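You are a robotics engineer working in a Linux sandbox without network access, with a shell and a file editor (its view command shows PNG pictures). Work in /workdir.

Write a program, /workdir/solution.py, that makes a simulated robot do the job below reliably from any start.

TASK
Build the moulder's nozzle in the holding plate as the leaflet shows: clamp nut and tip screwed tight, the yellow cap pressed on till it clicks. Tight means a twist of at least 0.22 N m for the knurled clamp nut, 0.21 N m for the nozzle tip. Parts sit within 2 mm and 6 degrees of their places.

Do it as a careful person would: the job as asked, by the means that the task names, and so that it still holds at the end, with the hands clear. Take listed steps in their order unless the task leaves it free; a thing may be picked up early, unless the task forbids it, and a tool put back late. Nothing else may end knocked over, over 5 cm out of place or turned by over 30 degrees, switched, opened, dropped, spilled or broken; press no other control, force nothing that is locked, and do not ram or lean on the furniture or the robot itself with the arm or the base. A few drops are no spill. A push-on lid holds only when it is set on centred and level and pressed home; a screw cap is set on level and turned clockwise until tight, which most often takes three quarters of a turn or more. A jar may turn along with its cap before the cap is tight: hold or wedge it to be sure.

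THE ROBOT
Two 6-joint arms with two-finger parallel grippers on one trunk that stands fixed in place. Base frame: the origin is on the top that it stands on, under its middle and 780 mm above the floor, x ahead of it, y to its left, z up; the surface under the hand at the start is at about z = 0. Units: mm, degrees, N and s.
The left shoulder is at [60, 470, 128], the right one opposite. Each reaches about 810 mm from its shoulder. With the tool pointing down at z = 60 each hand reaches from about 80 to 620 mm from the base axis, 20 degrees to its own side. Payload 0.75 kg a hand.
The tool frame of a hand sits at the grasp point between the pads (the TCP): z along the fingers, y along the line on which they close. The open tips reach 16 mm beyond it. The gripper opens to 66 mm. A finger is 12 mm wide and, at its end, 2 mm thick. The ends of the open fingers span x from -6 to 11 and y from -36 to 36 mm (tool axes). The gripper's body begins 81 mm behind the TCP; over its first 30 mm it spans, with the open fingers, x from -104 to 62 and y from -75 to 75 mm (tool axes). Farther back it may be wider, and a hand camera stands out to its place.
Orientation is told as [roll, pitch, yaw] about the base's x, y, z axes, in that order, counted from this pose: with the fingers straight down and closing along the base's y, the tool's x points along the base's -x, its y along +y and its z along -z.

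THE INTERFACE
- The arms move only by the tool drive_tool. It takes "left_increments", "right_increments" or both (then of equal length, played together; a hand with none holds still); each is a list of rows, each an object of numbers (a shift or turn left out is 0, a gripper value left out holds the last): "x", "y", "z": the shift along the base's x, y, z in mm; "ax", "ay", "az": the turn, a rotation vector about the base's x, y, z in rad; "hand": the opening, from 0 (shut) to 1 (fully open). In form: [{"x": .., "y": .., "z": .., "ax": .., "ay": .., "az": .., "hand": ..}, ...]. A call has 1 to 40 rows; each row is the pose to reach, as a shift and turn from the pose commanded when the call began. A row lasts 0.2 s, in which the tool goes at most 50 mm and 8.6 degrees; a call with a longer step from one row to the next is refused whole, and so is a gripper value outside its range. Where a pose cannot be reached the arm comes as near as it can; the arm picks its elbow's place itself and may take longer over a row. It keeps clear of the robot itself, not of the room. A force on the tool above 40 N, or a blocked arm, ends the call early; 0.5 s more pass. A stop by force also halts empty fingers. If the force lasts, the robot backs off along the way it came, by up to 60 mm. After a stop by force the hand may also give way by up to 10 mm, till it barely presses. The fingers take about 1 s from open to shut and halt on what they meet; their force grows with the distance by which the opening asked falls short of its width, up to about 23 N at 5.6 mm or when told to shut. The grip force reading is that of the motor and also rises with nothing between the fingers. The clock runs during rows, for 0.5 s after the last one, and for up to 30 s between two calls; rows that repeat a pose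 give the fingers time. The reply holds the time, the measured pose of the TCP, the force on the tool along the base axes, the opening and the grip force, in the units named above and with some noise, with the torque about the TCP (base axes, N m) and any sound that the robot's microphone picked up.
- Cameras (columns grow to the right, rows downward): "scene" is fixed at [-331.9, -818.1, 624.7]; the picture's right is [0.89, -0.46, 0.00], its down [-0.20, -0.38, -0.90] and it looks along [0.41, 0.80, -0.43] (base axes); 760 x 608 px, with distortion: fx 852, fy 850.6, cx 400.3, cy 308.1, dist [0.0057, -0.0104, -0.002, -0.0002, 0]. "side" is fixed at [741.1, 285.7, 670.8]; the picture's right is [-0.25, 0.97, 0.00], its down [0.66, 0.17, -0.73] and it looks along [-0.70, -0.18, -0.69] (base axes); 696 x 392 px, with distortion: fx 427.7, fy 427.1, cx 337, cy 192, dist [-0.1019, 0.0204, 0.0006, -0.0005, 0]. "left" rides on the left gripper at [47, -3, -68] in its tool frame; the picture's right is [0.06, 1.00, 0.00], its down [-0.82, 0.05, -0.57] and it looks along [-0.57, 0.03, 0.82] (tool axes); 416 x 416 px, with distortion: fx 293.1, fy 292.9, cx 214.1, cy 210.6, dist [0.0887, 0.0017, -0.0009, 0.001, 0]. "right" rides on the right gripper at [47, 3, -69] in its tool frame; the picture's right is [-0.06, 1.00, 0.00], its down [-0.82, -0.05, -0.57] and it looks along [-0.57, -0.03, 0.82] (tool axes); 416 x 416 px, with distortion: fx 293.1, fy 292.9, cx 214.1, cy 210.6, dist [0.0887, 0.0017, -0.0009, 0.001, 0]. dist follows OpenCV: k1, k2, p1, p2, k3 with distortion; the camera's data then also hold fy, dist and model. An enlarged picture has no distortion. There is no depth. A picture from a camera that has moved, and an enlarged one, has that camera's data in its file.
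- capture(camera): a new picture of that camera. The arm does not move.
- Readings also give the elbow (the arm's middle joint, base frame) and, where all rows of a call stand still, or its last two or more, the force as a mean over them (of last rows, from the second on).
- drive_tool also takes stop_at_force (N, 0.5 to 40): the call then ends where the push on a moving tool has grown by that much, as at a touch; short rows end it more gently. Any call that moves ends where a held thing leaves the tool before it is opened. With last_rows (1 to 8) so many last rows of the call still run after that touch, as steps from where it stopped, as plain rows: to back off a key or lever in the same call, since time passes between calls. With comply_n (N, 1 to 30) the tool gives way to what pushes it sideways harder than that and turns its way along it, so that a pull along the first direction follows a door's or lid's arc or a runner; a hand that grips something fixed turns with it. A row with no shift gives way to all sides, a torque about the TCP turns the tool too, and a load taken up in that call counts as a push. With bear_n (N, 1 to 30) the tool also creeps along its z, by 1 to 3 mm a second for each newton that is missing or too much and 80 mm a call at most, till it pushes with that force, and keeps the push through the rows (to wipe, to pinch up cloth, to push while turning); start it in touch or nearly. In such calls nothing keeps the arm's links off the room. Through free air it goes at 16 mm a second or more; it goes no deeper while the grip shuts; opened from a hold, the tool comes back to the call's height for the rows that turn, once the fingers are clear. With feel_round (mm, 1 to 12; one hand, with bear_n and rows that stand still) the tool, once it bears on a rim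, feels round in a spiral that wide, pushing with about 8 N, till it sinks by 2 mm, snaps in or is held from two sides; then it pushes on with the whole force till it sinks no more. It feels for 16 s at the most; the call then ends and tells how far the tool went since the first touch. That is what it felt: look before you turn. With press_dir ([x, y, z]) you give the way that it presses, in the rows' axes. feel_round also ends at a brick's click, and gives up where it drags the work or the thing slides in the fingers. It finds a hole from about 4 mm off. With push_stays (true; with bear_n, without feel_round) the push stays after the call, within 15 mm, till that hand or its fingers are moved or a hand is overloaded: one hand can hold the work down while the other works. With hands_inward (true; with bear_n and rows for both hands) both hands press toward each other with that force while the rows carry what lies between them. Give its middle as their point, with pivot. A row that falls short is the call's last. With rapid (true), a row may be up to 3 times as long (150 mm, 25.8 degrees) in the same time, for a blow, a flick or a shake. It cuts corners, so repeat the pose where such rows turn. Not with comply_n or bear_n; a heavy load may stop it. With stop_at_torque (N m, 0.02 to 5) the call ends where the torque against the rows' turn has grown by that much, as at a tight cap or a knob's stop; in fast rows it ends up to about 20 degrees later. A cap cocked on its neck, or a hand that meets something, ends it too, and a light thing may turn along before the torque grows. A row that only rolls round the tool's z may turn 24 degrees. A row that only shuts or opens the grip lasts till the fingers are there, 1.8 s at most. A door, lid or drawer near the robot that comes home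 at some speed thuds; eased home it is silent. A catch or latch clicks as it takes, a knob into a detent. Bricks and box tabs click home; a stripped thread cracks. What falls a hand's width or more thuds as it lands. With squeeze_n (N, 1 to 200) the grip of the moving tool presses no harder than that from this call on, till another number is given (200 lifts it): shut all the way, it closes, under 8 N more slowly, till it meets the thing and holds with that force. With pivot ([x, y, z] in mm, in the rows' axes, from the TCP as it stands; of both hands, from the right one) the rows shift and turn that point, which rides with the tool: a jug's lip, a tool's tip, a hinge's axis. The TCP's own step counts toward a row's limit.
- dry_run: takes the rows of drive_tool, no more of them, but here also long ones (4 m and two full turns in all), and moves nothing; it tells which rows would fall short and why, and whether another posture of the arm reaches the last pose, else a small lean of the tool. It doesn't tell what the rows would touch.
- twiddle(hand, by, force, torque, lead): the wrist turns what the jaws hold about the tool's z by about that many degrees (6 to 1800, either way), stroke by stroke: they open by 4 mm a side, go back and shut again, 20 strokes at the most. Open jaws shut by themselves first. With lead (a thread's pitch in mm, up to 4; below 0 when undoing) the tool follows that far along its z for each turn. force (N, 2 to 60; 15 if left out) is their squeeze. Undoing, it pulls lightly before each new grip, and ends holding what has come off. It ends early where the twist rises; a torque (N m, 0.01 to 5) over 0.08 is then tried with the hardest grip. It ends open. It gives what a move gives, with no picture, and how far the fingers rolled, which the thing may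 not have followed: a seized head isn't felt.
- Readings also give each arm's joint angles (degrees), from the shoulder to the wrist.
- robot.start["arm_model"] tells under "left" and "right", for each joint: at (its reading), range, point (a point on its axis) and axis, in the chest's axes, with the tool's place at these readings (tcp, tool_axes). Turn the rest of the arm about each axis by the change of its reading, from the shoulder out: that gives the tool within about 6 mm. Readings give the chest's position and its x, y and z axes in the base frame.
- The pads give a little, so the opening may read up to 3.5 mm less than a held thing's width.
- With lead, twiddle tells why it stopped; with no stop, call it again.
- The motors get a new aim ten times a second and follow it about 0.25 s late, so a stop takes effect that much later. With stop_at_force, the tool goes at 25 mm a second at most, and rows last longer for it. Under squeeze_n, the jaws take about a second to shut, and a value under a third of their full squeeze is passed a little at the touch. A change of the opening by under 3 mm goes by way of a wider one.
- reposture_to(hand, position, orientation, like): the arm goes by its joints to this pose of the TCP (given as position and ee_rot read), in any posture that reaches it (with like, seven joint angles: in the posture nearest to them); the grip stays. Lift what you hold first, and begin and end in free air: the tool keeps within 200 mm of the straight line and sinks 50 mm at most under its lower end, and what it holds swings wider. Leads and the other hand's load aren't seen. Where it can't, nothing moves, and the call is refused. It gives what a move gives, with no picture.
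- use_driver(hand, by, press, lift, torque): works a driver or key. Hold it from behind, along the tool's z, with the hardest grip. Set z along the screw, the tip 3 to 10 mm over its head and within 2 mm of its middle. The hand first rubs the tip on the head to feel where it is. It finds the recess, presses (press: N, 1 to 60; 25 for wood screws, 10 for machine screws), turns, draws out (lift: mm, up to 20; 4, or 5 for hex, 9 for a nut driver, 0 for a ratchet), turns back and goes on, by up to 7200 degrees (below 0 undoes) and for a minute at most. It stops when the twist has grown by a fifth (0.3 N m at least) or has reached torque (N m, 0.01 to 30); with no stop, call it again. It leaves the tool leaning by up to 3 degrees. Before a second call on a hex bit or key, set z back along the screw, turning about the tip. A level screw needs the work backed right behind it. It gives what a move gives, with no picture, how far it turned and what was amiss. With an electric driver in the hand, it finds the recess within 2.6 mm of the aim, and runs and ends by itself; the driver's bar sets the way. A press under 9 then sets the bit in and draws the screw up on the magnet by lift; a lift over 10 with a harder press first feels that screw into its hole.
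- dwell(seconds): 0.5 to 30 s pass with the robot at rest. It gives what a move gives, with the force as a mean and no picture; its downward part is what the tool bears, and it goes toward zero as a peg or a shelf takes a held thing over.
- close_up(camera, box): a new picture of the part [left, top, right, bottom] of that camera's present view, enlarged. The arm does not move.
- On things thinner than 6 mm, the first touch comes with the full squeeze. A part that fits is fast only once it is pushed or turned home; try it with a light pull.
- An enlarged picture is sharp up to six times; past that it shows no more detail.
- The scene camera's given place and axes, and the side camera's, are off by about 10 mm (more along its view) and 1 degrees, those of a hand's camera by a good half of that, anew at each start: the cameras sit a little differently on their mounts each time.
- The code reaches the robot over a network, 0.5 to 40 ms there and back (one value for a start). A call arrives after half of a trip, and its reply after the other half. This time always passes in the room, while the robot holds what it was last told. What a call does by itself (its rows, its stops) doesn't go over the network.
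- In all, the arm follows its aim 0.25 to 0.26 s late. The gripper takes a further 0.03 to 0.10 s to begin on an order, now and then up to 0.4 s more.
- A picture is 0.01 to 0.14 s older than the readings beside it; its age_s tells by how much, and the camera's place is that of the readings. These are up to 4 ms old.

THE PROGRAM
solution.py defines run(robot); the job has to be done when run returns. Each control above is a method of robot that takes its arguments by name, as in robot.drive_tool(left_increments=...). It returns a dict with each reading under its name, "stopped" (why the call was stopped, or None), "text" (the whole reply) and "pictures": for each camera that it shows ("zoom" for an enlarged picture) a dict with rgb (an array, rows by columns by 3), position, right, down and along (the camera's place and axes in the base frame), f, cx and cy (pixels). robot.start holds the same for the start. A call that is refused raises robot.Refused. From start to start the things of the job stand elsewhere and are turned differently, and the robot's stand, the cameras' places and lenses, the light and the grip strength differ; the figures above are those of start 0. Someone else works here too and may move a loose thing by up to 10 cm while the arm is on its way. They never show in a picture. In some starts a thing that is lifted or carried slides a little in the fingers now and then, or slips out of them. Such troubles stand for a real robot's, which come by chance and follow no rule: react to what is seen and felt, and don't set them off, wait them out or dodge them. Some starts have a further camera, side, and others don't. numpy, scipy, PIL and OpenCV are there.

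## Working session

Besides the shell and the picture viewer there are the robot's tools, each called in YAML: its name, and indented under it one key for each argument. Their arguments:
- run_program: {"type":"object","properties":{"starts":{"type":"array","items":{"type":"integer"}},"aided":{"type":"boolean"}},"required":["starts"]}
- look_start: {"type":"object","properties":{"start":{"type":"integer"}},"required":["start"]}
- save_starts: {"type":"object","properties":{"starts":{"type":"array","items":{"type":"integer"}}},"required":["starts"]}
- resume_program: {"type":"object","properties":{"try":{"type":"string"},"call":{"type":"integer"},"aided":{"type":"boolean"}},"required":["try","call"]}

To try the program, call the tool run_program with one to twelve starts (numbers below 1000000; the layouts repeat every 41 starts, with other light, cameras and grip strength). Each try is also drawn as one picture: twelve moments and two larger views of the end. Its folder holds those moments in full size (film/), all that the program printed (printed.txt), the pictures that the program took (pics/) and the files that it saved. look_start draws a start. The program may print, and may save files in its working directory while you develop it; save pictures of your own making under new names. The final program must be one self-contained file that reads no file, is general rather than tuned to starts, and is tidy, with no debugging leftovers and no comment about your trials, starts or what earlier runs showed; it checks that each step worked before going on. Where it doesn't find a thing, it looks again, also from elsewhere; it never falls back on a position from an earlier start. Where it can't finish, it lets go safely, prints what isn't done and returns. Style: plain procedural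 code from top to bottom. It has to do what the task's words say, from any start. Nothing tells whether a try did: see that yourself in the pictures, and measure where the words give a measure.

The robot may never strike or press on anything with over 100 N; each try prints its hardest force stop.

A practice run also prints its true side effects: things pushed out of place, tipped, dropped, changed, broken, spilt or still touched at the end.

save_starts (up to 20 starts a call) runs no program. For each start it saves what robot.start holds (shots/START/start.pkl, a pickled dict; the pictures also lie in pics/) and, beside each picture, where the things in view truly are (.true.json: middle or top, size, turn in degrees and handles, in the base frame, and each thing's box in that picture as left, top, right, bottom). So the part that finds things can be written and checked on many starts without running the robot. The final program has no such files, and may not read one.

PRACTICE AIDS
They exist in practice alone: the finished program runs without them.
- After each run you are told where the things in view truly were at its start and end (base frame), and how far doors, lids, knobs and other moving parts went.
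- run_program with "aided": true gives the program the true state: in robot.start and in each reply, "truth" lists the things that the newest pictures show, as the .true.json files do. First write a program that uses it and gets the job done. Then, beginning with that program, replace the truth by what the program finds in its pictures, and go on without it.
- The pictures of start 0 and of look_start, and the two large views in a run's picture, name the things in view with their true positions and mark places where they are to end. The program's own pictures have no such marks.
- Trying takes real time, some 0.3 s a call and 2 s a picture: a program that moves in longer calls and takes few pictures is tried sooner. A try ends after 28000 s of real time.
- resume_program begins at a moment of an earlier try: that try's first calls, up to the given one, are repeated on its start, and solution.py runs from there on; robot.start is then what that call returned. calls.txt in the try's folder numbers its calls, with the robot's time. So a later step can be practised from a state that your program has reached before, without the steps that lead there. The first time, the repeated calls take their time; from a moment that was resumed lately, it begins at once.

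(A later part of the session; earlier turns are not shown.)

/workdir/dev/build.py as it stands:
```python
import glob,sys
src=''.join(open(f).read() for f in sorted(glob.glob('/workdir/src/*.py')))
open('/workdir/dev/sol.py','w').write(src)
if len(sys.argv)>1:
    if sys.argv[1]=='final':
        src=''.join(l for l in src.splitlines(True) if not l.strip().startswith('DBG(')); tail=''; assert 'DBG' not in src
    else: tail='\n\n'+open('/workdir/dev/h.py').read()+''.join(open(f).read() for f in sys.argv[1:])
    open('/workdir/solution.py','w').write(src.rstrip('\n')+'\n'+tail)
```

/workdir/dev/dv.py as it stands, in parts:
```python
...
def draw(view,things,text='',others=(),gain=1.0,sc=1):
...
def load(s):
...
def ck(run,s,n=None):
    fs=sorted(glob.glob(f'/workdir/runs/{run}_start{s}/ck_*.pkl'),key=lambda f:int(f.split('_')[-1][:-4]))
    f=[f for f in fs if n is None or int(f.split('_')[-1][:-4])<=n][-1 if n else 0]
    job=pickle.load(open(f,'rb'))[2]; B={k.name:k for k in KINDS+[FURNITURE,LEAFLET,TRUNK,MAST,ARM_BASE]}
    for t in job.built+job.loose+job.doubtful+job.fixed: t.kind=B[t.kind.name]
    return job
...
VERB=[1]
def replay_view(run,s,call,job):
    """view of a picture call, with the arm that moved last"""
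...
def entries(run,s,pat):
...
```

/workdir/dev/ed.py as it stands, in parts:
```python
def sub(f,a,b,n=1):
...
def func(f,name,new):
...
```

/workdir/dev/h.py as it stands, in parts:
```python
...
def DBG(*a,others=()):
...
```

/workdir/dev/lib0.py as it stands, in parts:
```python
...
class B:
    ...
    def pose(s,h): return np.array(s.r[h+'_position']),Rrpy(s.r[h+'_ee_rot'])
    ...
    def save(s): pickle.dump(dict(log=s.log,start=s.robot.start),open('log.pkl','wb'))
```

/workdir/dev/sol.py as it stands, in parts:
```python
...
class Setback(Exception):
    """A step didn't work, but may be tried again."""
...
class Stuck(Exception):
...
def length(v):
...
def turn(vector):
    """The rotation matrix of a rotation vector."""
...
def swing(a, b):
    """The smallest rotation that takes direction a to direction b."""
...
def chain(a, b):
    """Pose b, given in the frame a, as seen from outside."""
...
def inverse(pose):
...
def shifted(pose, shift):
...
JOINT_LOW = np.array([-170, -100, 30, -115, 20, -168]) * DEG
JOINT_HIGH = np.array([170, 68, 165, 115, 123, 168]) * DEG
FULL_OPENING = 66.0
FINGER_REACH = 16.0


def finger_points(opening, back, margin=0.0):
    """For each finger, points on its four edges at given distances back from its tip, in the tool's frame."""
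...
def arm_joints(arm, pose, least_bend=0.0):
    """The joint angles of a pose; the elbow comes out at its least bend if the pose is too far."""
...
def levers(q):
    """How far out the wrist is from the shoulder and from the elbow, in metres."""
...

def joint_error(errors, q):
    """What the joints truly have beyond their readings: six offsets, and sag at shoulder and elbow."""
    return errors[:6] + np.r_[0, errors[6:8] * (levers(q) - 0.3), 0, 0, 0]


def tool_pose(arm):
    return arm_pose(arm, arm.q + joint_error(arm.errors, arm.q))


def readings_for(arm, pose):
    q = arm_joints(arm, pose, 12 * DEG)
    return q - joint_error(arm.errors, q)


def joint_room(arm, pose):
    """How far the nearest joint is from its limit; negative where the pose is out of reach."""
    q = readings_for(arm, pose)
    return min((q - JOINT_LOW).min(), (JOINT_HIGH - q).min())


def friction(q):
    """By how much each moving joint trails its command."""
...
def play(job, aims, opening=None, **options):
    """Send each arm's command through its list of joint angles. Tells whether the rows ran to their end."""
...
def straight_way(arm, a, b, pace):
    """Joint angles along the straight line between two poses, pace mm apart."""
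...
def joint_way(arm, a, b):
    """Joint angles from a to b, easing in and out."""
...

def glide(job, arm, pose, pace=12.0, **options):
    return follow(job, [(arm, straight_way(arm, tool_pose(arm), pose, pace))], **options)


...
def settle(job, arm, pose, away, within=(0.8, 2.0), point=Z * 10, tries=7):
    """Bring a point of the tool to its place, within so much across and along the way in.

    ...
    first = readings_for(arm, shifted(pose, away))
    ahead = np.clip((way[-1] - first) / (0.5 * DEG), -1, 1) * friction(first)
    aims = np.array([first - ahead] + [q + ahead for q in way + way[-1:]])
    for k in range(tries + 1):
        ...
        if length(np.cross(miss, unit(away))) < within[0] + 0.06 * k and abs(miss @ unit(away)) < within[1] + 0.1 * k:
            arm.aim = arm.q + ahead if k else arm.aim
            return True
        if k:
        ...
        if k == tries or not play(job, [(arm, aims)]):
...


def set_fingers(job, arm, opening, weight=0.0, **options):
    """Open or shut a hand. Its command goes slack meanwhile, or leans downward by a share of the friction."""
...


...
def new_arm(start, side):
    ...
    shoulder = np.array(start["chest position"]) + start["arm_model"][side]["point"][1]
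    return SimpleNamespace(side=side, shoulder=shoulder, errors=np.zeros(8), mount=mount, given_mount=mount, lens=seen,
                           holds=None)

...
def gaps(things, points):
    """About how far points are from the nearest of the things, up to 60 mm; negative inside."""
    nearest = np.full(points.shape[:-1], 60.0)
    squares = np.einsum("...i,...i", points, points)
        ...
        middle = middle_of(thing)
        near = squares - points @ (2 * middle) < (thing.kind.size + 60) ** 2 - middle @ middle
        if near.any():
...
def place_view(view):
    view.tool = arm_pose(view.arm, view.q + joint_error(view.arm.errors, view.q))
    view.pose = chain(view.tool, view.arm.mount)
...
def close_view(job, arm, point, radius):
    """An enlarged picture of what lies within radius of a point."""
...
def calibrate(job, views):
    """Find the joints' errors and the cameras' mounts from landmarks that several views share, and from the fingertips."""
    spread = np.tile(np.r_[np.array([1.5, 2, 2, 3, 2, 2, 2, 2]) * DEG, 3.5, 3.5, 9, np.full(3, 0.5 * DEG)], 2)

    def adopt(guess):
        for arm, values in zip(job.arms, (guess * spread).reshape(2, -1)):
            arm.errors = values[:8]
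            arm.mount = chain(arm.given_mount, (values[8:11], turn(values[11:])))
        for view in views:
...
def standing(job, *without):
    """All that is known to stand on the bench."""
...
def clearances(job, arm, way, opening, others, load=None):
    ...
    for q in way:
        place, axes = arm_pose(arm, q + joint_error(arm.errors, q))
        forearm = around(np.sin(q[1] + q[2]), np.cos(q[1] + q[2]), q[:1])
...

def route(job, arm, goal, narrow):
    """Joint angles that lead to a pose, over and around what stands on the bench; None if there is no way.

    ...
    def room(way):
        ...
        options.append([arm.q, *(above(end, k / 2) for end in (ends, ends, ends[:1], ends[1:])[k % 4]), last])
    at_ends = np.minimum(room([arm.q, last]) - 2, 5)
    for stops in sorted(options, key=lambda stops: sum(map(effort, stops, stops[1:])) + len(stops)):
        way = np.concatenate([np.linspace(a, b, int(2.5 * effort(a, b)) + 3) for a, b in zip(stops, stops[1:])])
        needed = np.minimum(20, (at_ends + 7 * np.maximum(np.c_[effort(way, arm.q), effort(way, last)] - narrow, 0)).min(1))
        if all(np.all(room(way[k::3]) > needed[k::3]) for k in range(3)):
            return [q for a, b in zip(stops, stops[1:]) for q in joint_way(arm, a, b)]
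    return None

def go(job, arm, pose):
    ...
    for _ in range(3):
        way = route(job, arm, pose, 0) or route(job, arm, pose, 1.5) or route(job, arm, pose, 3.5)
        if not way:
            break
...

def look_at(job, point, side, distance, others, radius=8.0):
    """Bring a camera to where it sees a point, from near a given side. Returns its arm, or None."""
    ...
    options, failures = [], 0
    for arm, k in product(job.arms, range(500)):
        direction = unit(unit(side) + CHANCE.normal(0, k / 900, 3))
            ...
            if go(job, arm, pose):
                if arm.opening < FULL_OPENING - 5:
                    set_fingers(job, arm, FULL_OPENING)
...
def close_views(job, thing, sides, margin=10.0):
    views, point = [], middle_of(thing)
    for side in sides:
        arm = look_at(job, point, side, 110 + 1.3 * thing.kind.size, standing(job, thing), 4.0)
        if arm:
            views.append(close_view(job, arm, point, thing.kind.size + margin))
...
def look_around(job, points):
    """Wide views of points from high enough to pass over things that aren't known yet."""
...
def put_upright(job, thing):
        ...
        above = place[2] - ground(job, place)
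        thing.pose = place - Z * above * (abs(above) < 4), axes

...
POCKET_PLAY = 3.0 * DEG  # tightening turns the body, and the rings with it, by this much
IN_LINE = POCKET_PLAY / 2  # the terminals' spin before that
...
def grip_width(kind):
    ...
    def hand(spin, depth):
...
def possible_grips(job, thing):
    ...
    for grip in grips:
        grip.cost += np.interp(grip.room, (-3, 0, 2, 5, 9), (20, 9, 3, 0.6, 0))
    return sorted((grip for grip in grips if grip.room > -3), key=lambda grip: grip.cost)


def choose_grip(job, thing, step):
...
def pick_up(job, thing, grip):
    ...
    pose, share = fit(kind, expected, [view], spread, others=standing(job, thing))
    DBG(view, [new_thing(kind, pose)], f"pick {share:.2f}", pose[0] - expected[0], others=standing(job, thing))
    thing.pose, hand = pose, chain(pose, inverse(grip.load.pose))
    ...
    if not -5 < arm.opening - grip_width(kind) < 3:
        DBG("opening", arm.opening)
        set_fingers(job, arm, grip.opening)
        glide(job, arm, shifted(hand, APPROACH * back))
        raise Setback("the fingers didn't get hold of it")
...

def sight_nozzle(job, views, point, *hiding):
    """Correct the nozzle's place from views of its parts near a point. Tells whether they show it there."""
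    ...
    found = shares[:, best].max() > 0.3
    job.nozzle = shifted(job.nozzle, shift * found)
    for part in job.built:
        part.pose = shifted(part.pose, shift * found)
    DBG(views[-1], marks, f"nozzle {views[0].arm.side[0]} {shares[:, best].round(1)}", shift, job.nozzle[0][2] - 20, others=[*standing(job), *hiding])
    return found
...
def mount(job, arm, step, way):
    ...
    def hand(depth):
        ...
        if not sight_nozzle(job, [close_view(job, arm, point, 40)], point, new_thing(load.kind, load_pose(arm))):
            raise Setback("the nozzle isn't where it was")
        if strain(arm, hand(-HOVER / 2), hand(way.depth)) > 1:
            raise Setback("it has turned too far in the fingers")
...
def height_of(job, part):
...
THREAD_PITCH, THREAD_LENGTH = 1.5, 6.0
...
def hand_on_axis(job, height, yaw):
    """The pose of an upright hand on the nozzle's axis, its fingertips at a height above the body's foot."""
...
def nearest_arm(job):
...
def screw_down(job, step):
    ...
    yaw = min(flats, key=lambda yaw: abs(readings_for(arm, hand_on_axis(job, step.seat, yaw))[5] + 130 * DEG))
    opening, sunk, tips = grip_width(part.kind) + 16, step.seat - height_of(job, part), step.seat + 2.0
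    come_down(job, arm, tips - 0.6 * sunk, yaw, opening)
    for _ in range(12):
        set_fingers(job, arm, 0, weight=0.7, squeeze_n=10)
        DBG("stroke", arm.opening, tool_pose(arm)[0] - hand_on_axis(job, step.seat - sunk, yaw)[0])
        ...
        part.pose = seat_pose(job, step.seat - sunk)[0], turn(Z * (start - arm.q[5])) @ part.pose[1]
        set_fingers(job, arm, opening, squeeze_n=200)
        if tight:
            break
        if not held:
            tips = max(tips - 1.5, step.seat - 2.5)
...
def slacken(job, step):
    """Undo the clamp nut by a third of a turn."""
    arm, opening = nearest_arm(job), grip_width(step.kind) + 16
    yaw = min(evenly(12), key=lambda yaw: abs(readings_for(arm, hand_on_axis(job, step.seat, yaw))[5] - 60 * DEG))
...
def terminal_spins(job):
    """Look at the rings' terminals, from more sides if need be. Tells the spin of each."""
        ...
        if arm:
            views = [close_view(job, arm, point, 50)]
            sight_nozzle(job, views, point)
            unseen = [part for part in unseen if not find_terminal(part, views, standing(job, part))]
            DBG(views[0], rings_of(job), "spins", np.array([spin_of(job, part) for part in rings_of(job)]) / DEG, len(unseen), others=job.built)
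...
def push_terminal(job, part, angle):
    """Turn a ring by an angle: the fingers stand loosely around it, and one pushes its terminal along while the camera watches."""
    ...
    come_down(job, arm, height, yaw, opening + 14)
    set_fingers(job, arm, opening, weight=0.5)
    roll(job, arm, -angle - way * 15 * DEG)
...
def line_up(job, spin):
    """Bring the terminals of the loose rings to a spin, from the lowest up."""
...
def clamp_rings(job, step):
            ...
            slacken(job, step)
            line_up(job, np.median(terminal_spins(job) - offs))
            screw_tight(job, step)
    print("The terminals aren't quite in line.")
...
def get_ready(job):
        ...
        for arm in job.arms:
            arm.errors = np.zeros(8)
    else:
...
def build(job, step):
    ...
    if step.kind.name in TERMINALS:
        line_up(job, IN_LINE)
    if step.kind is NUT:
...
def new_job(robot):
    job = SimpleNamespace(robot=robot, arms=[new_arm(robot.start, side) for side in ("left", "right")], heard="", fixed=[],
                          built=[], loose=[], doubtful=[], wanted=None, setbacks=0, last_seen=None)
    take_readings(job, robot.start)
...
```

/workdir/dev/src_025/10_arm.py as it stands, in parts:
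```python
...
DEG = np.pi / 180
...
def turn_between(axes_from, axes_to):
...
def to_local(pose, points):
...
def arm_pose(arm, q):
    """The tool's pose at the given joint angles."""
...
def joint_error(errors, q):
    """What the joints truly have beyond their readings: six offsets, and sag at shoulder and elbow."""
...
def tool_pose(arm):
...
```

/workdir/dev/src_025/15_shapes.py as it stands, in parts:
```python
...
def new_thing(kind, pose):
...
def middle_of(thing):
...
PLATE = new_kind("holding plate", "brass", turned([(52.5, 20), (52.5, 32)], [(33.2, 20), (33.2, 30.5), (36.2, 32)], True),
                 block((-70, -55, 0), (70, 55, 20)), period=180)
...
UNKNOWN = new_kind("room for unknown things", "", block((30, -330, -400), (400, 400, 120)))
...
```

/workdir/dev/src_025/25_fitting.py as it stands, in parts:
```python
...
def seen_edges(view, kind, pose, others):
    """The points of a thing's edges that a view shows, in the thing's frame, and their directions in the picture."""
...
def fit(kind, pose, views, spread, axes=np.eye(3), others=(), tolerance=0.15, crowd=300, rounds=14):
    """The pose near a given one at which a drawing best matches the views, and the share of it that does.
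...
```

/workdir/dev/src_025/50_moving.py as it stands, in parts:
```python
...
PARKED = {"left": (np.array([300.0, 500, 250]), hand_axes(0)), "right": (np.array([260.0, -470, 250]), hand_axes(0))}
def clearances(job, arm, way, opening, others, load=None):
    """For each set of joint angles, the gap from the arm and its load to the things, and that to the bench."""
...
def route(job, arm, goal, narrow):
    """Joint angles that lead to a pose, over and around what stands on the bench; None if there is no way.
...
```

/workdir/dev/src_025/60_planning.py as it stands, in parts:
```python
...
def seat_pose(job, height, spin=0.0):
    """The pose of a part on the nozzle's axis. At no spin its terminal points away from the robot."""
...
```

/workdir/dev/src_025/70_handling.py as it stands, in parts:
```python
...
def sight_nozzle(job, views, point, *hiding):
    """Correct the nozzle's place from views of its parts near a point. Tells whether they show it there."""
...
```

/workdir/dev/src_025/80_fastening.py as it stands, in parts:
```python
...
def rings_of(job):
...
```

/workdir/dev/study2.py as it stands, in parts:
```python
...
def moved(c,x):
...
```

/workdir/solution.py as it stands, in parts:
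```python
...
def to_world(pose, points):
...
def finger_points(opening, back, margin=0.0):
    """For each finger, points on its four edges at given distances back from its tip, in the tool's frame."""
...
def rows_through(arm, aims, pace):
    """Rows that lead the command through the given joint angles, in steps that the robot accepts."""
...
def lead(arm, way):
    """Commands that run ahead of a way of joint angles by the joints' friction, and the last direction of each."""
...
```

View /workdir/dev/a.png

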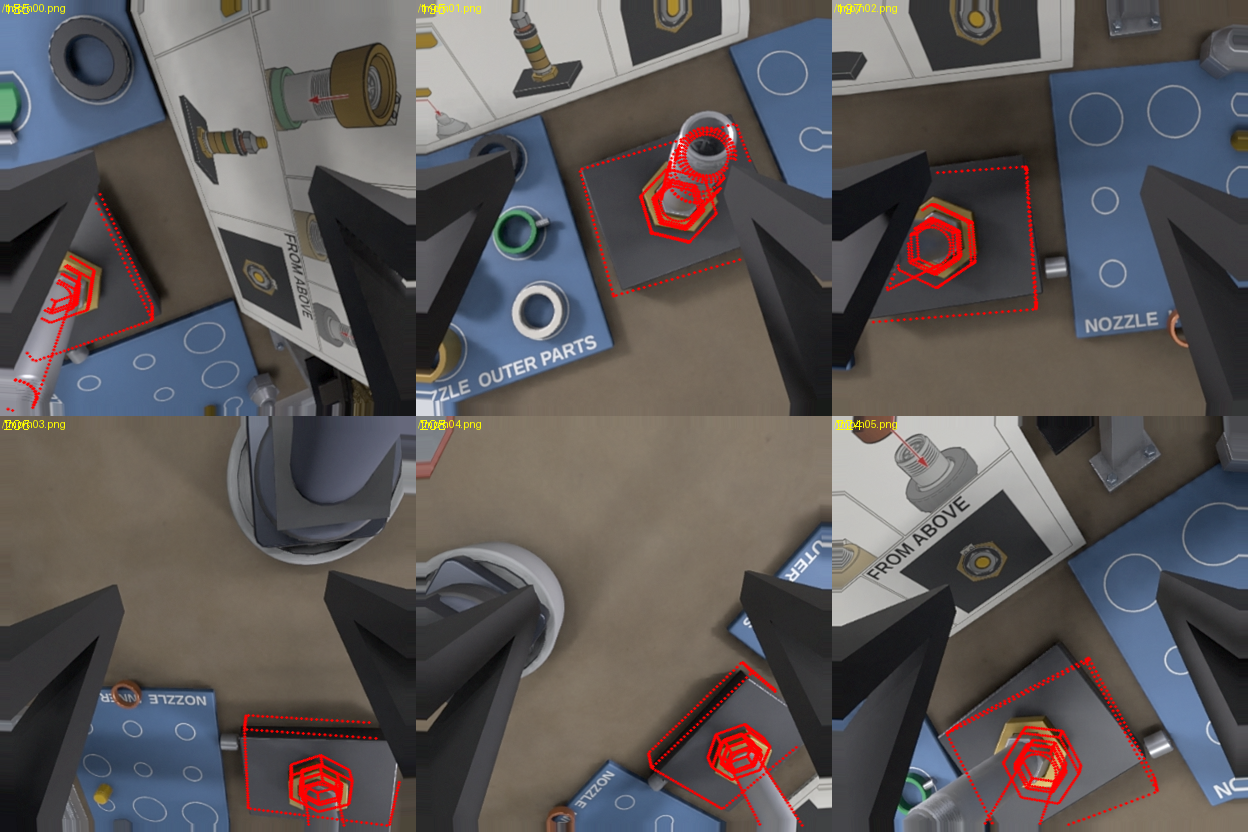

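```bash
cd /workdir/dev && cat > q6.py <<'E'
from dv import *
job=ck('025',38,172)
for c in (177,219):
    v=replay_view('025',38,c,job); arm=v.arm; body=job.built[1]
    print(c,(arm.q/DEG).round(),clearances(job,arm,[arm.q],66,[body]),'top in tool',to_local(tool_pose(arm),seat_pose(job,128)[0]).round(),to_local(tool_pose(arm),seat_pose(job,80)[0]).round())
    for narrow in (0,0,0,1.5):
        w=route(job,arm,PARKED['left'],narrow)
        if w is None: print(' none',narrow); continue
        print(narrow,len(w),clearances(job,arm,w,66,[body])[0].round()[:14])
        for q in w[:8:2]: print('    ',to_local(arm_pose(arm,q+joint_error(arm.errors,q)),seat_pose(job,128)[0]).round(),end='')
        print()
E
python3 q6.py; ls ../runs/025_start38/film | head -30
```

```text
177 [-84.  21.  98.  41.  40.  20.] (array([20.68]), array([22.])) top in tool [ 59.  64. -43.] [60. 36. -4.]
0 24 [22. 22. 22. 22. 22. 22. 22. 22. 22. 22. 22. 22. 22. 22.]
     [ 60.  57. -30.]     [61. 34. 24.]     [38. 24. 37.]     [-44. -14.  29.]
0 24 [21. 22. 22. 22. 22. 22. 22. 22. 22. 22. 22. 22. 22. 22.]
     [ 58.  53. -29.]     [54. 17. 29.]     [31.  5. 44.]     [-48. -29.  37.]
0 25 [20. 19. 21. 22. 22. 22. 22. 22. 22. 22. 22. 22. 22. 22.]
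     [ 56.  56. -30.]     [44. 30. 23.]     [34. 16. 63.]     [-29.  -4.  57.]
1.5 24 [22. 22. 22. 22. 22. 22. 22. 22. 22. 22. 22. 22. 22. 22.]
     [ 61.  59. -26.]     [67. 43. 43.]     [43. 36. 59.]     [-41.  -1.  48.]
219 [-86.  20.  98.  44.  39.  24.] (array([22.]), array([22.])) top in tool [ 84.  57. -32.] [82. 28.  6.]
0 25 [22. 22. 22. 22. 22. 22. 22. 22. 22. 22. 22. 22. 22. 22.]
     [ 80.  47. -19.]     [62. 12. 35.]     [36.  3. 48.]     [-45. -19.  42.]
0 25 [22. 22. 22. 22. 22. 22. 22. 22. 22. 22. 22. 22. 22. 22.]
     [ 83.  45. -18.]     [76.  4. 42.]     [53. -5. 57.]     [-30. -24.  50.]
0 25 [22. 22. 22. 22. 22. 22. 22. 22. 22. 22. 22. 22. 22. 22.]
     [ 82.  48. -21.]     [76. 18. 23.]     [51. 10. 34.]     [-32. -14.  29.]
1.5 24 [22. 22. 22. 22. 22. 22. 22. 22. 22. 22. 22. 22. 22. 22.]
     [ 82.  50. -14.]     [77. 34. 39.]     [ 8. 21. 35.]     [-71. -16.  24.]
00_0s.png
01_22s.png
02_103s.png
03_132s.png
04_167s.png
05_209s.png
06_300s.png
07_378s.png
08_496s.png
09_638s.png
10_890s.png
11_1004s.png
```

View /workdir/start0/pics/000_scene.png

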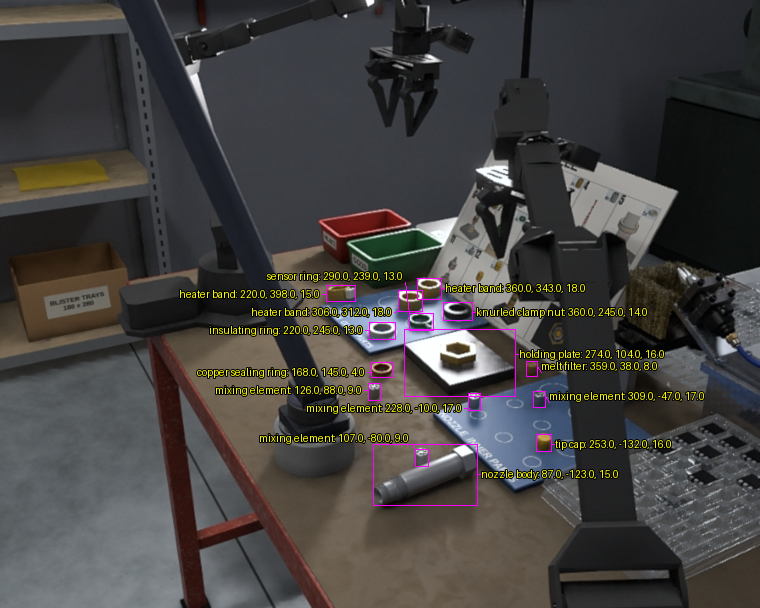

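```bash
cd /workdir/dev && cat > q5.py <<'E'
from dv import *
job=ck('025',38,172)
for k,c in enumerate((174,177,210,216,219,222)):
    v=replay_view('025',38,c,job)
    draw(v,[(t.kind,t.pose) for t in job.built[:2]],str(c),gain=1.3).save(f'/tmp/n{k:02d}.png')
E
python3 q5.py >/dev/null; python3 mont.py a.png 3 .8 /tmp/n??.png
```

```text
(no output)
```

View /workdir/dev/a.png

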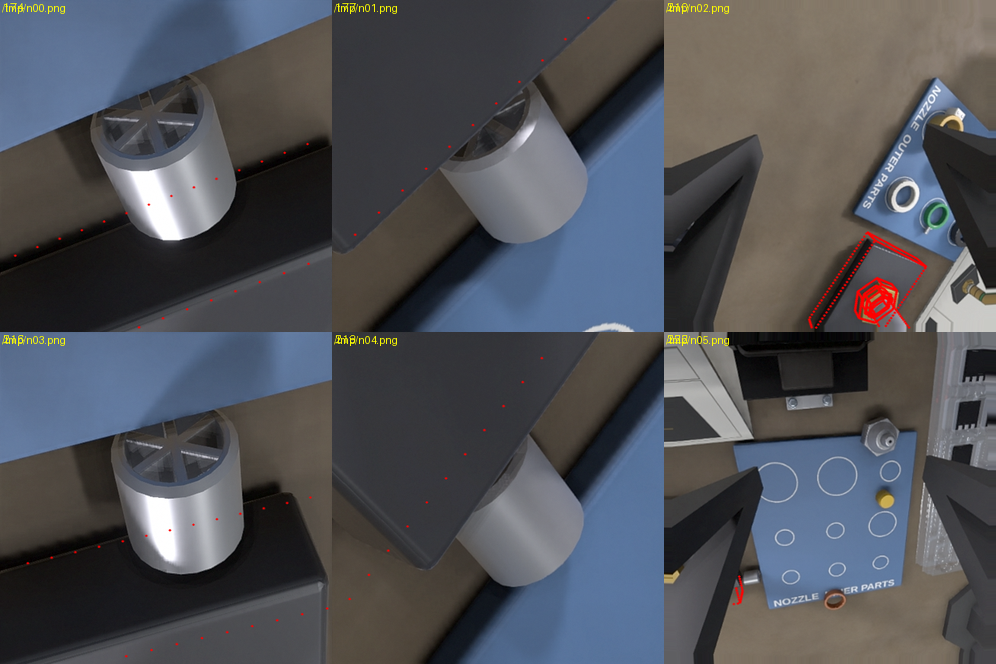

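```bash
cd /workdir/dev && cat > q6.py <<'E'
from dv import *
job=ck('025',38,172); job.fixed=job.fixed+[new_thing(UNKNOWN,(0*Z,np.eye(3)))]
v=replay_view('025',38,210,job); arm=v.arm; body=job.built[1]
print((arm.q/DEG).round(),tool_pose(arm)[0],seat_pose(job,128)[0])
for narrow in (0,0,0):
    w=route(job,arm,PARKED['right'],narrow)
    if w is None: print(' none',narrow); continue
    w=np.concatenate([np.linspace(a,b,4)[:-1] for a,b in zip(w,w[1:])])
    c=clearances(job,arm,w,66,[body])[0]; k=c.argmin()
    print(len(w)//3,k,c.min())
    for q in w[9:36:3]: print('    ',to_local(arm_pose(arm,q+joint_error(arm.errors,q)),seat_pose(job,128)[0]).round(),end='')
    print()
E
python3 q6.py; cd ..; grep -E "^(211|215) " runs/025_start38/replies.txt
```

```text
[ 95.  36.  53. -10.  65. 148.] [ 41.14 142.01 166.6 ] [261.52   8.01 147.45]
21 0 22.0
     [-96. -19.  43.]     [-48. -26.  57.]     [ -1. -24.  68.]     [ 44. -13.  78.]     [86.  6. 86.]     [122.  32.  93.]     [153.  65.  98.]     [177. 103. 102.]     [193. 144. 104.]
21 0 22.0
     [-96. -19.  43.]     [-48. -26.  57.]     [ -1. -24.  68.]     [ 44. -13.  78.]     [86.  6. 86.]     [122.  32.  93.]     [153.  65.  98.]     [177. 103. 102.]     [193. 144. 104.]
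21 0 22.0
     [-96. -19.  43.]     [-48. -26.  57.]     [ -1. -24.  68.]     [ 44. -13.  78.]     [86.  6. 86.]     [122.  32.  93.]     [153.  65.  98.]     [177. 103. 102.]     [193. 144. 104.]
211 389.4 drive_tool {'right_increments': 27} ([263.2, -473.7, 249.4], [-1.7, -0.2, -2.4], [6.0, -0.1, 2.4], [-0.08, -0.26, -0.02], 65.6) None []
215 420.6 drive_tool {'right_increments': 17} ([236.7, -102.5, 50.2], [11.5, -24.9, 79.9], [0.6, 0.4, 3.3], [-0.06, 0.19, 0.07], 65.6) None []
```

```bash
cd /workdir && ls runs/025_start38/pics | sed -n 200,206p; cat > /tmp/tiny.py <<'E'
def run(robot):
    for t in robot.capture(camera="scene")["truth"]:
        if t["name"] in ("holding plate","nozzle body"): print(t)
E
cp solution.py /tmp/final_lock.py; cp /tmp/tiny.py solution.py
```

```text
299_zoom.png
301_zoom.json
301_zoom.png
303_zoom.json
303_zoom.png
305_right.json
305_right.png
```

resume_program:
  try: "025_start38"
  call: 211
  aided: true

```text
start 38: the program ran to its end; ended at 389 s after 1 calls; force stops 0; side effects: none; picture: runs/027_start38/film.png
truly, at the start (base frame, mm): holding plate middle [265.0, 6.0, 16.0], turned -93.0 degrees; nozzle body middle [173.0, -254.0, 72.0], turned -128.0 degrees; melt filter middle [132.0, 42.0, 8.0], turned -21.0 degrees; mixing element middle [163.0, -123.0, 9.0], turned -10.0 degrees; mixing element middle [232.0, -79.0, 8.0], turned -1.0 degrees; mixing element middle [263.0, -206.0, 17.0], turned -137.0 degrees; mixing element middle [325.0, -129.0, 17.0], turned 148.0 degrees; insulating ring middle [220.0, 145.0, 13.0], turned -90.0 degrees; heater band middle [216.0, 243.0, 18.0], turned 0.0 degrees; heater band middle [278.0, 219.0, 18.0], turned -108.0 degrees; sensor ring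 middle [290.0, 139.0, 13.0], turned 180.0 degrees; heater band middle [360.0, 243.0, 18.0], turned 0.0 degrees; copper sealing ring middle [174.0, -184.0, 12.0], turned 13.0 degrees; knurled clamp nut middle [360.0, 145.0, 14.0], turned -90.0 degrees; nozzle tip middle [391.0, -238.0, 26.0], turned 136.0 degrees; tip cap middle [320.0, -248.0, 16.0], turned 99.0 degrees
truly, at the end (base frame, mm): holding plate middle [269.0, 4.0, 16.0], turned -89.0 degrees; nozzle body middle [269.0, 4.0, 84.0], turned 151.0 degrees; melt filter middle [269.0, 3.0, 68.0], turned -2.0 degrees; mixing element middle [269.0, 4.0, 120.0], turned -160.0 degrees; mixing element middle [232.0, -79.0, 8.0], turned -1.0 degrees; mixing element middle [269.0, 4.0, 102.0], turned 163.0 degrees; mixing element middle [269.0, 3.0, 85.0], turned 175.0 degrees; insulating ring middle [220.0, 145.0, 13.0], turned -90.0 degrees; heater band middle [216.0, 243.0, 18.0], turned 0.0 degrees; heater band middle [278.0, 219.0, 18.0], turned -108.0 degrees; sensor ring middle [290.0, 139.0, 13.0], turned 180.0 degrees; heater band middle [360.0, 243.0, 18.0], turned 0.0 degrees; copper sealing ring middle [171.0, -177.0, 12.0], turned 12.0 degrees; knurled clamp nut middle [360.0, 145.0, 14.0], turned -90.0 degrees; nozzle tip middle [387.0, -237.0, 26.0], turned 135.0 degrees; tip cap middle [315.0, -245.0, 16.0], turned 98.0 degrees
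{'name': 'holding plate', 'centre': [269.0, 4.0, 16.0], 'size': [140.0, 110.0, 32.0], 'yaw': -89.0, 'tilt': 0, 'foot_top_z': [0.0, 32.0]}
{'name': 'nozzle body', 'centre': [269.0, 4.0, 84.0], 'size': [32.0, 37.0, 128.0], 'yaw': 151.0, 'tilt': 0, 'foot_top_z': [20.0, 148.0]}
```

```bash
cd /workdir && cp /tmp/final_lock.py solution.py; cd dev && cat > q6.py <<'E'
from dv import *
job=ck('025',38,172); job.fixed=job.fixed+[new_thing(UNKNOWN,(0*Z,np.eye(3)))]
v=replay_view('025',38,210,job); arm=v.arm; body=job.built[1]
w=route(job,arm,PARKED['right'],0)
arm.aim=arm.q
aims,_=lead(arm,w); rows=rows_through(arm,aims+aims[-1:],1); print(len(rows))
for q in rows[:14]: p=arm_pose(arm,q+joint_error(arm.errors,q)); print((q/DEG).round(),p[0].round(),to_world(p,finger_points(66,np.array([0.]))[:,0]).round().tolist())
print(arm.errors/DEG)
E
python3 q6.py; python3 - <<'E'
import pickle,glob
f=glob.glob('/workdir/shots/*/start.pkl')[0]; s=pickle.load(open(f,'rb')); print(s['arm_model']['right']['range'])
E
```

```text
27
[ 92.  34.  55. -10.  66. 144.] [ 66. 132. 178.] [[93.0, 157.0, 176.0], [45.0, 119.0, 151.0]]
[ 90.  32.  56. -10.  67. 141.] [ 89. 123. 184.] [[116.0, 148.0, 181.0], [69.0, 109.0, 156.0]]
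[ 88.  31.  57.  -9.  67. 137.] [112. 113. 189.] [[138.0, 139.0, 187.0], [92.0, 99.0, 161.0]]
[ 85.  29.  59.  -9.  68. 134.] [133. 103. 194.] [[159.0, 128.0, 192.0], [115.0, 87.0, 166.0]]
[ 83.  28.  60.  -9.  69. 130.] [154.  91. 198.] [[180.0, 117.0, 196.0], [136.0, 75.0, 171.0]]
[ 81.  26.  62.  -9.  69. 127.] [174.  78. 203.] [[199.0, 105.0, 201.0], [157.0, 61.0, 176.0]]
[ 79.  24.  63.  -9.  70. 123.] [193.  65. 208.] [[218.0, 92.0, 205.0], [177.0, 47.0, 180.0]]
[ 77.  23.  65.  -8.  71. 120.] [211.  51. 212.] [[236.0, 78.0, 209.0], [195.0, 32.0, 185.0]]
[ 74.  21.  66.  -8.  72. 116.] [229.  36. 216.] [[253.0, 64.0, 213.0], [213.0, 16.0, 189.0]]
[ 70.  18.  69.  -8.  73. 109.] [260.   4. 224.] [[283.0, 33.0, 221.0], [246.0, -17.0, 198.0]]
[ 65.  15.  72.  -7.  75. 102.] [287. -29. 231.] [[310.0, -1.0, 227.0], [275.0, -52.0, 205.0]]
[61. 12. 75. -7. 76. 96.] [310. -65. 238.] [[332.0, -36.0, 232.0], [299.0, -89.0, 213.0]]
[56.  9. 78. -7. 78. 89.] [ 329. -101.  243.] [[350.0, -72.0, 237.0], [319.0, -127.0, 219.0]]
[52.  6. 81. -6. 79. 82.] [ 344. -138.  248.] [[363.0, -108.0, 241.0], [334.0, -165.0, 225.0]]
[-0.44 -0.46  0.27  1.94  0.23 -2.28 -0.61 -2.27]
[[-175.0, 175.0], [-104.0, 70.0], [0.0, 0.0], [2.0, 178.0], [-175.0, 175.0], [-105.0, 126.0], [-175.0, 175.0]]
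```

```bash
cd /workdir/dev && cat > q7.py <<'E'
from dv import *
import sys
for a in sys.argv[1:]:
    run,s=a.split(':'); out=[]
    for call,cur,l in list(entries(run,s,'spins'))[:9]:
        cks=sorted(int(f.split('_')[-1][:-4]) for f in glob.glob(f'/workdir/runs/{run}_start{s}/ck_*.pkl'))
        job=ck(run,s,min([c for c in cks if c>call] or cks[-1:])); v=replay_view(run,s,call,job); VERB[0]=0
        sight_nozzle(job,[v],np.mean([middle_of(p) for p in rings_of(job)],0))
        plate=job.built[0]
        p,sh=fit(PLATE,plate.pose,[v],(.7,.7,.7,0,0,3),others=job.built[1:],tolerance=.25)
        out.append(f'{v.arm.side[0]}{turn_between(plate.pose[1],p[1])[2]/DEG:+.1f}({sh:.2f},{len(seen_edges(v,PLATE,p,job.built[1:])[0])})')
    print(a,*out)
E
python3 q7.py 025:45 025:53 025:56 025:59 025:9 025:31 > /tmp/a1 & python3 q7.py 025:34 025:49 025:10 025:26 025:32 > /tmp/a2; wait; cat /tmp/a1 /tmp/a2
```

```text
025:45 l+0.0(0.72,175) l-0.2(0.74,152) l-0.8(0.71,164) l-0.2(0.67,150) r+0.1(0.69,149)
025:53 l-0.5(0.72,174) l-0.6(0.70,169) l-0.7(0.70,177) l-0.5(0.70,177) l-0.7(0.70,179) r-0.4(0.63,140) l-0.4(0.69,149)
025:56 l-0.1(0.74,143) l-0.4(0.72,170) l-0.3(0.74,170) l-0.0(0.69,134) l+0.3(0.69,132)
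025:59 l+0.3(0.70,171) l+0.4(0.71,147) l+0.4(0.73,154) l-0.1(0.74,117) l+0.4(0.74,157)
025:9 l+0.0(0.66,183) l-0.3(0.71,185) l-0.2(0.73,160) l+0.2(0.69,150) l+0.0(0.71,133) r-0.3(0.75,126) r+0.0(0.66,117) r-0.2(0.71,152) l+0.7(0.73,128)
025:31 l-0.3(0.68,177) l-0.0(0.72,149) l-0.9(0.71,145) l-0.4(0.71,149) l-0.3(0.73,121)
025:34 l-0.1(0.68,170) l+0.1(0.76,189) l-0.5(0.69,164) l-0.5(0.68,167) l+0.3(0.66,179) l+0.1(0.67,160) l+0.1(0.70,143) r+0.2(0.58,130) l-0.7(0.65,126)
025:49 l-0.1(0.72,173) l+0.4(0.65,184) l-0.2(0.77,152) l-0.2(0.80,131) l-0.0(0.68,131) l+0.3(0.70,149) l+0.3(0.82,80) l+0.3(0.69,153) l-0.2(0.76,113)
025:10 l-0.8(0.69,175) l-0.9(0.76,193) l-0.7(0.73,137) l-0.9(0.71,156) l-1.0(0.59,135) l-1.4(0.67,57) l-1.0(0.59,133) l+0.2(0.74,76) l-0.3(0.60,156)
025:26 l-0.2(0.63,169) l-0.4(0.67,188) l-0.3(0.66,158) l-0.4(0.67,118) l+0.2(0.57,134) l-0.3(0.59,156) l+0.1(0.65,143) l+0.2(0.63,148) l+0.0(0.62,162)
025:32 l+0.1(0.71,175) l-0.1(0.71,185) l-0.3(0.72,150) l-0.1(0.77,140) l-0.2(0.68,177)
```

```bash
cd /workdir/dev && cp sol.py sol_025.py && cat ed.py && cat > e1.py <<'E'
from ed import *
# 1 no sag in the calibration
sub('10','''def joint_error(errors, q):
    """What the joints truly have beyond their readings: six offsets, and sag at shoulder and elbow."""
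    return errors[:6] + np.r_[0, errors[6:8] * (levers(q) - 0.3), 0, 0, 0]


def tool_pose(arm):
    return arm_pose(arm, arm.q + joint_error(arm.errors, arm.q))


def readings_for(arm, pose):
    q = arm_joints(arm, pose, 12 * DEG)
    return q - joint_error(arm.errors, q)
''','''def tool_pose(arm):
    """Where the tool truly is: each joint has an error beyond its reading."""
    return arm_pose(arm, arm.q + arm.errors)


def readings_for(arm, pose):
    return arm_joints(arm, pose, 12 * DEG) - arm.errors
''')
sub('10','errors=np.zeros(8)','errors=np.zeros(6)')
sub('80','arm.errors = np.zeros(8)','arm.errors = np.zeros(6)')
sub('20','view.q + joint_error(view.arm.errors, view.q)','view.q + view.arm.errors')
sub('50','q + joint_error(arm.errors, q)','q + arm.errors')
sub('30','[1.5, 2, 2, 3, 2, 2, 2, 2]','[1.5, 2, 2, 3, 2, 2]')
sub('30','''values[:8]
            arm.mount = chain(arm.given_mount, (values[8:11], turn(values[11:])))''','''values[:6]
            arm.mount = chain(arm.given_mount, (values[6:9], turn(values[9:])))''')
# 2 gripper body against the shoulder
sub('10','FINGER_REACH = 16.0\n','FINGER_REACH = 16.0\nGRIPPER_BODY = (-104, -75, -111), (62, 75, -81)\nSHOULDER_RADIUS = 72.0\n')
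func('10','joint_room','''def joint_room(arm, pose):
    """How far the nearest joint is from its limit, or the gripper from the shoulder at a degree to the mm."""
    q, shoulder = readings_for(arm, pose), to_local(pose, arm.shoulder)
    gap = length(shoulder - np.clip(shoulder, *GRIPPER_BODY)) - SHOULDER_RADIUS
    return min((q - JOINT_LOW).min(), (JOINT_HIGH - q).min(), gap * DEG)
''')
# 3 lean
func('10','set_fingers','''def set_fingers(job, arm, opening, lean=0.0, **options):
    """Open or shut a hand. Its command goes slack meanwhile, but for a share of what it leans against the friction."""
    aim = arm.q + lean * (arm.aim - arm.q)
    return play(job, [(arm, [aim, aim])], opening=opening, **options)
''')
sub('10','''            arm.aim = arm.q + ahead if k else arm.aim
''','''            reckon_command(arm, np.round(0.6 * direction) * (k > 0))
''')
sub('10','''    ahead = np.clip((way[-1] - first) / (0.5 * DEG), -1, 1) * friction(first)
''','''    direction = np.clip((way[-1] - first) / (0.5 * DEG), -1, 1)
    ahead = direction * friction(first)
''')
func('10','follow','''def reckon_command(arm, directions):
    """In free air, each joint's command is within its friction, and at the edge of it if the joint has just moved."""
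    band = friction(arm.q)
    arm.aim = np.where(directions != 0, arm.q + directions * band, np.clip(arm.aim, arm.q - band, arm.q + band))


def follow(job, ways, touching=False):
    """Move arms along ways of joint angles. Tells whether nothing stopped them."""
    led = [(arm, arm.q, *lead(arm, way)) for arm, way in ways]
    done = play(job, [(arm, aims + aims[-1:]) for arm, _, aims, _ in led])
    if done and not touching:
        for arm, before, _, direction in led:
            reckon_command(arm, direction * ((arm.q - before) * direction > 0.12 * DEG))
    return done
''')
sub('10','''def glide(job, arm, pose, pace=12.0, **options):
    return follow(job, [(arm, straight_way(arm, tool_pose(arm), pose, pace))], **options)''','''def glide(job, arm, pose, pace=12.0, touching=False):
    return follow(job, [(arm, straight_way(arm, tool_pose(arm), pose, pace))], touching)''')
# 4 strokes
sub('80','grip_width(part.kind) + 16, step.seat - height_of(job, part), step.seat + 2.0','grip_width(part.kind) + 20, step.seat - height_of(job, part), step.seat + 2.0')
sub('80','weight=0.7, squeeze_n=10','lean=0.7, squeeze_n=10')
sub('80','weight=0.5','lean=0.7')
sub('80','''        set_fingers(job, arm, opening, squeeze_n=200)
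        if tight:
            break
''','''        set_fingers(job, arm, opening, lean=1.0, squeeze_n=200)
        if tight:
            break
        too_low = (hand_on_axis(job, step.seat - THREAD_LENGTH, 0)[0] - tool_pose(arm)[0])[2]
        DBG(" low", too_low)
        if too_low > 1:
            glide(job, arm, shifted(tool_pose(arm), (too_low + 3) * Z), 4)
''')
sub('80','nearest_arm(job), grip_width(step.kind) + 16','nearest_arm(job), FULL_OPENING')
# 5 routes
sub('15','''up to 60 mm; negative inside."""
    nearest = np.full(points.shape[:-1], 60.0)''','''up to 75 mm; negative inside."""
    nearest = np.full(points.shape[:-1], 75.0)''')
sub('15','(thing.kind.size + 60)','(thing.kind.size + 75)')
sub('50','def route(job, arm, goal, narrow):','def route(job, arm, goal, margin, narrow):')
sub('50','''over and around what stands on the bench; None if there is no way.''','''with a margin to what stands on the bench; None if there is no way.''')
sub('50','room([arm.q, last]) - 2, 5)','room([arm.q, last]) - 2, margin - 15)')
sub('50','np.minimum(20, (at_ends','np.minimum(margin, (at_ends')
sub('50','for q in joint_way(arm, a, b)]\n','for q in [a, *joint_way(arm, a, b)]][1:]\n')
sub('50','''        way = route(job, arm, pose, 0) or route(job, arm, pose, 1.5) or route(job, arm, pose, 3.5)
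''','''        way = next(filter(None, (route(job, arm, pose, *care) for care in ((32, 0), (20, 0), (20, 1.5), (20, 3.5)))), None)
''')
# 6 one arm for the close views
sub('55','def look_at(job, point, side, distance, others, radius=8.0):','def look_at(job, point, side, distance, others, radius=8.0, arms=()):')
sub('55','product(job.arms, range(500))','product(arms or job.arms, range(500))')
sub('55','if arm.opening < FULL_OPENING - 5:','if arm.opening < FULL_OPENING - 5 and not arm.holds:')
sub('55','''    views, point = [], middle_of(thing)
    for side in sides:
        arm = look_at(job, point, side, 110 + 1.3 * thing.kind.size, standing(job, thing), 4.0)
''','''    """Enlarged views of a thing, all by the same camera so that they agree."""
    views, point = [], middle_of(thing)
    for side in sides:
        arm = look_at(job, point, side, 110 + 1.3 * thing.kind.size, standing(job, thing), 4.0, [view.arm for view in views[:1]])
''')
# 7 pick: free along the line of sight; 8 failed grips
sub('70','''    DBG(view, [new_thing(kind, pose)], f"pick''','''    farther = fit(kind, pose, [view], (0.8, 0.8, 4, 0, 0, 0), swing(Z, pose[0] - view.pose[0]), standing(job, thing))
    if farther[1] > share + 0.05:
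        pose, share = farther
    DBG(view, [new_thing(kind, pose)], f"pick''')
sub('70','''        DBG("opening", arm.opening)
''','''        DBG("opening", arm.opening)
        job.failed_grips.append(hand)
''')
sub('60','''        grip.cost += np.interp(grip.room, (-3, 0, 2, 5, 9), (20, 9, 3, 0.6, 0))
''','''        grip.cost += np.interp(grip.room, (-3, 0, 2, 5, 9), (20, 9, 3, 0.6, 0))
        grip.cost += sum(max(0, 2 - length(place - grip.pose[0]) / 20 - 2 * np.linalg.norm(axes - grip.pose[1]))
                         for place, axes in job.failed_grips)
''')
sub('80','setbacks=0, last_seen=None)','setbacks=0, failed_grips=[], last_seen=None)')
sub('55','place - Z * above * (abs(above) < 4), axes','place - Z * above * (above < 4), axes')
# 9 follow the plate
sub('70','''    job.nozzle = shifted(job.nozzle, shift * found)
    for part in job.built:
        part.pose = shifted(part.pose, shift * found)
''','''    move_nozzle(job, (shift * found, np.eye(3)))
''')
sub('70','''def sight_nozzle(''','''def move_nozzle(job, move):
    job.nozzle = chain(move, job.nozzle)
    for part in job.built:
        part.pose = chain(move, part.pose)


def follow_plate(job, views, *spans):
    """Correct the nozzle's place and turn from views of the holding plate, which may have moved by about so many mm."""
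    plate = job.built[0]
    pose, share = max((fit(PLATE, plate.pose, views, (span, span, 0.7, 0, 0, 2 + span / 2), others=job.built[1:], tolerance=0.3)
                       for span in spans), key=lambda entry: entry[1])
    DBG("plate", share, pose[0] - plate.pose[0], turn_between(plate.pose[1], pose[1])[2] / DEG)
    if share > 0.4:
        move_nozzle(job, chain(pose, inverse(plate.pose)))


def sight_nozzle(''')
sub('70','''            raise Setback("the nozzle isn't where it was")
''','''            for view in look_around(job, [job.nozzle[0]] * 2):
                follow_plate(job, [view], 4, 12, 35)
            raise Setback("the nozzle isn't where it was")
''')
sub('80','''            views = [close_view(job, arm, point, 50)]
''','''            views = [close_view(job, arm, point, 50)]
            follow_plate(job, views, 2)
''')
# 10 lining up after slackening
func('80','line_up','''def line_up(job, least, most):
    """Bring the terminals of the loose rings in line with the lowest, and that to a spin within bounds."""
    for attempt in range(6):
        spins = terminal_spins(job)
        offs = spins - np.clip(spins[0], least, most)
        astray = np.flatnonzero(abs(offs) > (2.2 + 0.15 * attempt) * DEG)
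        if not len(astray):
            return
        push_terminal(job, rings_of(job)[astray[0]], np.clip(-offs[astray[0]], -120 * DEG, 120 * DEG))
''')
sub('80','line_up(job, IN_LINE)','line_up(job, IN_LINE, IN_LINE)')
sub('80','''            line_up(job, np.median(terminal_spins(job) - offs))
''','''            leeway = POCKET_PLAY * (abs(offs[0]) < 2.5 * DEG)
            line_up(job, IN_LINE - leeway, IN_LINE + leeway)
''')
E
python3 e1.py && python3 build.py && cd .. && grep -n "joint_error\|rest=\|weight=" src/*.py; python3 dev/build.py final; python3 dev/names.py solution.py | grep -v unused; sed -i 's/q+joint_error(arm.errors,q)/q+arm.errors/' dev/p1.py; grep -n "errors" dev/p1.py dev/dv.py; cat dev/p1.py
```

```text
def sub(f,a,b,n=1):
    f='/workdir/src/'+[x for x in __import__('os').listdir('/workdir/src') if x.startswith(str(f))][0]
    s=open(f).read(); assert a in s,(f,a); open(f,'w').write(s.replace(a,b) if n==0 else s.replace(a,b,n))
def func(f,name,new):
    import re
    f='/workdir/src/'+[x for x in __import__('os').listdir('/workdir/src') if x.startswith(str(f))][0]
    s=open(f).read(); a=s.index(f'def {name}('); b=s.index('\n\n\n',a)
    open(f,'w').write(s[:a]+new.strip('\n')+s[b:] if new.strip() else s[:a]+s[b+3:])
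from dv import *
job,views=load(3); base=job.mats.pose; fixed=job.fixed
def world(s):
    T=[t for t in truth.things(s) if t['name'] in BYNAME]
    pl=[t for t in T if t['name']==PLATE.name][0]; sh=round(pl['centre'][1]/100)*100
    pose=(np.array([173.,sh,0]),np.eye(3)); job.mats=new_thing(MATS,pose)
    job.fixed=[new_thing(FURNITURE, pose), new_thing(LEAFLET, chain(pose, (219 * X, turn(Y * 29.7 * DEG))))]+fixed[2:]
    job.loose=[]
    for t in T:
        k=BYNAME[t['name']]; th=new_thing(k,true_pose(t)); tl=t.get('tilt',0)*DEG
        if tl>.05:
            c=middle_of(th); hs=[(t['yaw']+90*SG)*DEG] if tl>1.4 else evenly(24)
            if k is BODY and tl<1.4: hs=[{14:-57,17:-62,15:-5,18:-8}[s]*DEG]
            ps=[turned_to(th,turn(np.array([-np.sin(h),np.cos(h),0])*tl)@th.pose[1]) for h in hs]
            th.pose=max(ps,key=lambda p:gaps([job.mats],to_world(p,k.edges[:,:3])).min()+min(0,lowest(k,p)))
        if k is PLATE: plate=th
        else: job.loose.append(th)
    A=plate.pose[1] if plate.pose[1][0,1]>0 else plate.pose[1]@turn(Z*np.pi)
    job.built=[plate]; job.nozzle=(plate.pose[0]+20*Z,A); job.setbacks=0
    for a in job.arms: a.q=readings_for(a,PARKED[a.side]); a.opening=66; a.holds=None
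if __name__=='__main__':
  SG=int(sys.argv[1])
  for s in map(int,sys.argv[2:]):
    world(s); o=[]; t0=time.time()
    for st in STEPS:
        c=[t for t in job.loose if t.kind is st.kind]
        if c:
            th=job.wanted=c[0]; g=choose_grip(job,th,st); job.loose=[t for t in job.loose if t is not th]
            nm=st.kind.name.split()[-1 if 'ring' not in st.kind.name else 0][:3]+(f'@{tilt(th.pose)/DEG:.0f}' if tilt(th.pose)>.05 else '')
            if not g: o.append(nm+':NONE')
            else:
                lean=180-tilt(g.load.pose)/DEG; sd=hasattr(g.way,'hand')
                if st.kind.name in TERMINALS: o.append(f"t{heading(g.load.pose[1][:,1])/DEG:.0f}")
                if lean>10 or sd or g.room<4 or g.cost+g.way.cost>3: o.append(f"{nm}:{g.arm.side[0]}{lean:.0f},r{g.room:.0f}"+(f",set{tilt(g.way.pose)/DEG:.0f}" if sd else ''))
        job.built.append(new_thing(st.kind,seat_pose(job,st.seat)))
    print(s,*o,f'{time.time()-t0:.0f}s',flush=True)
```

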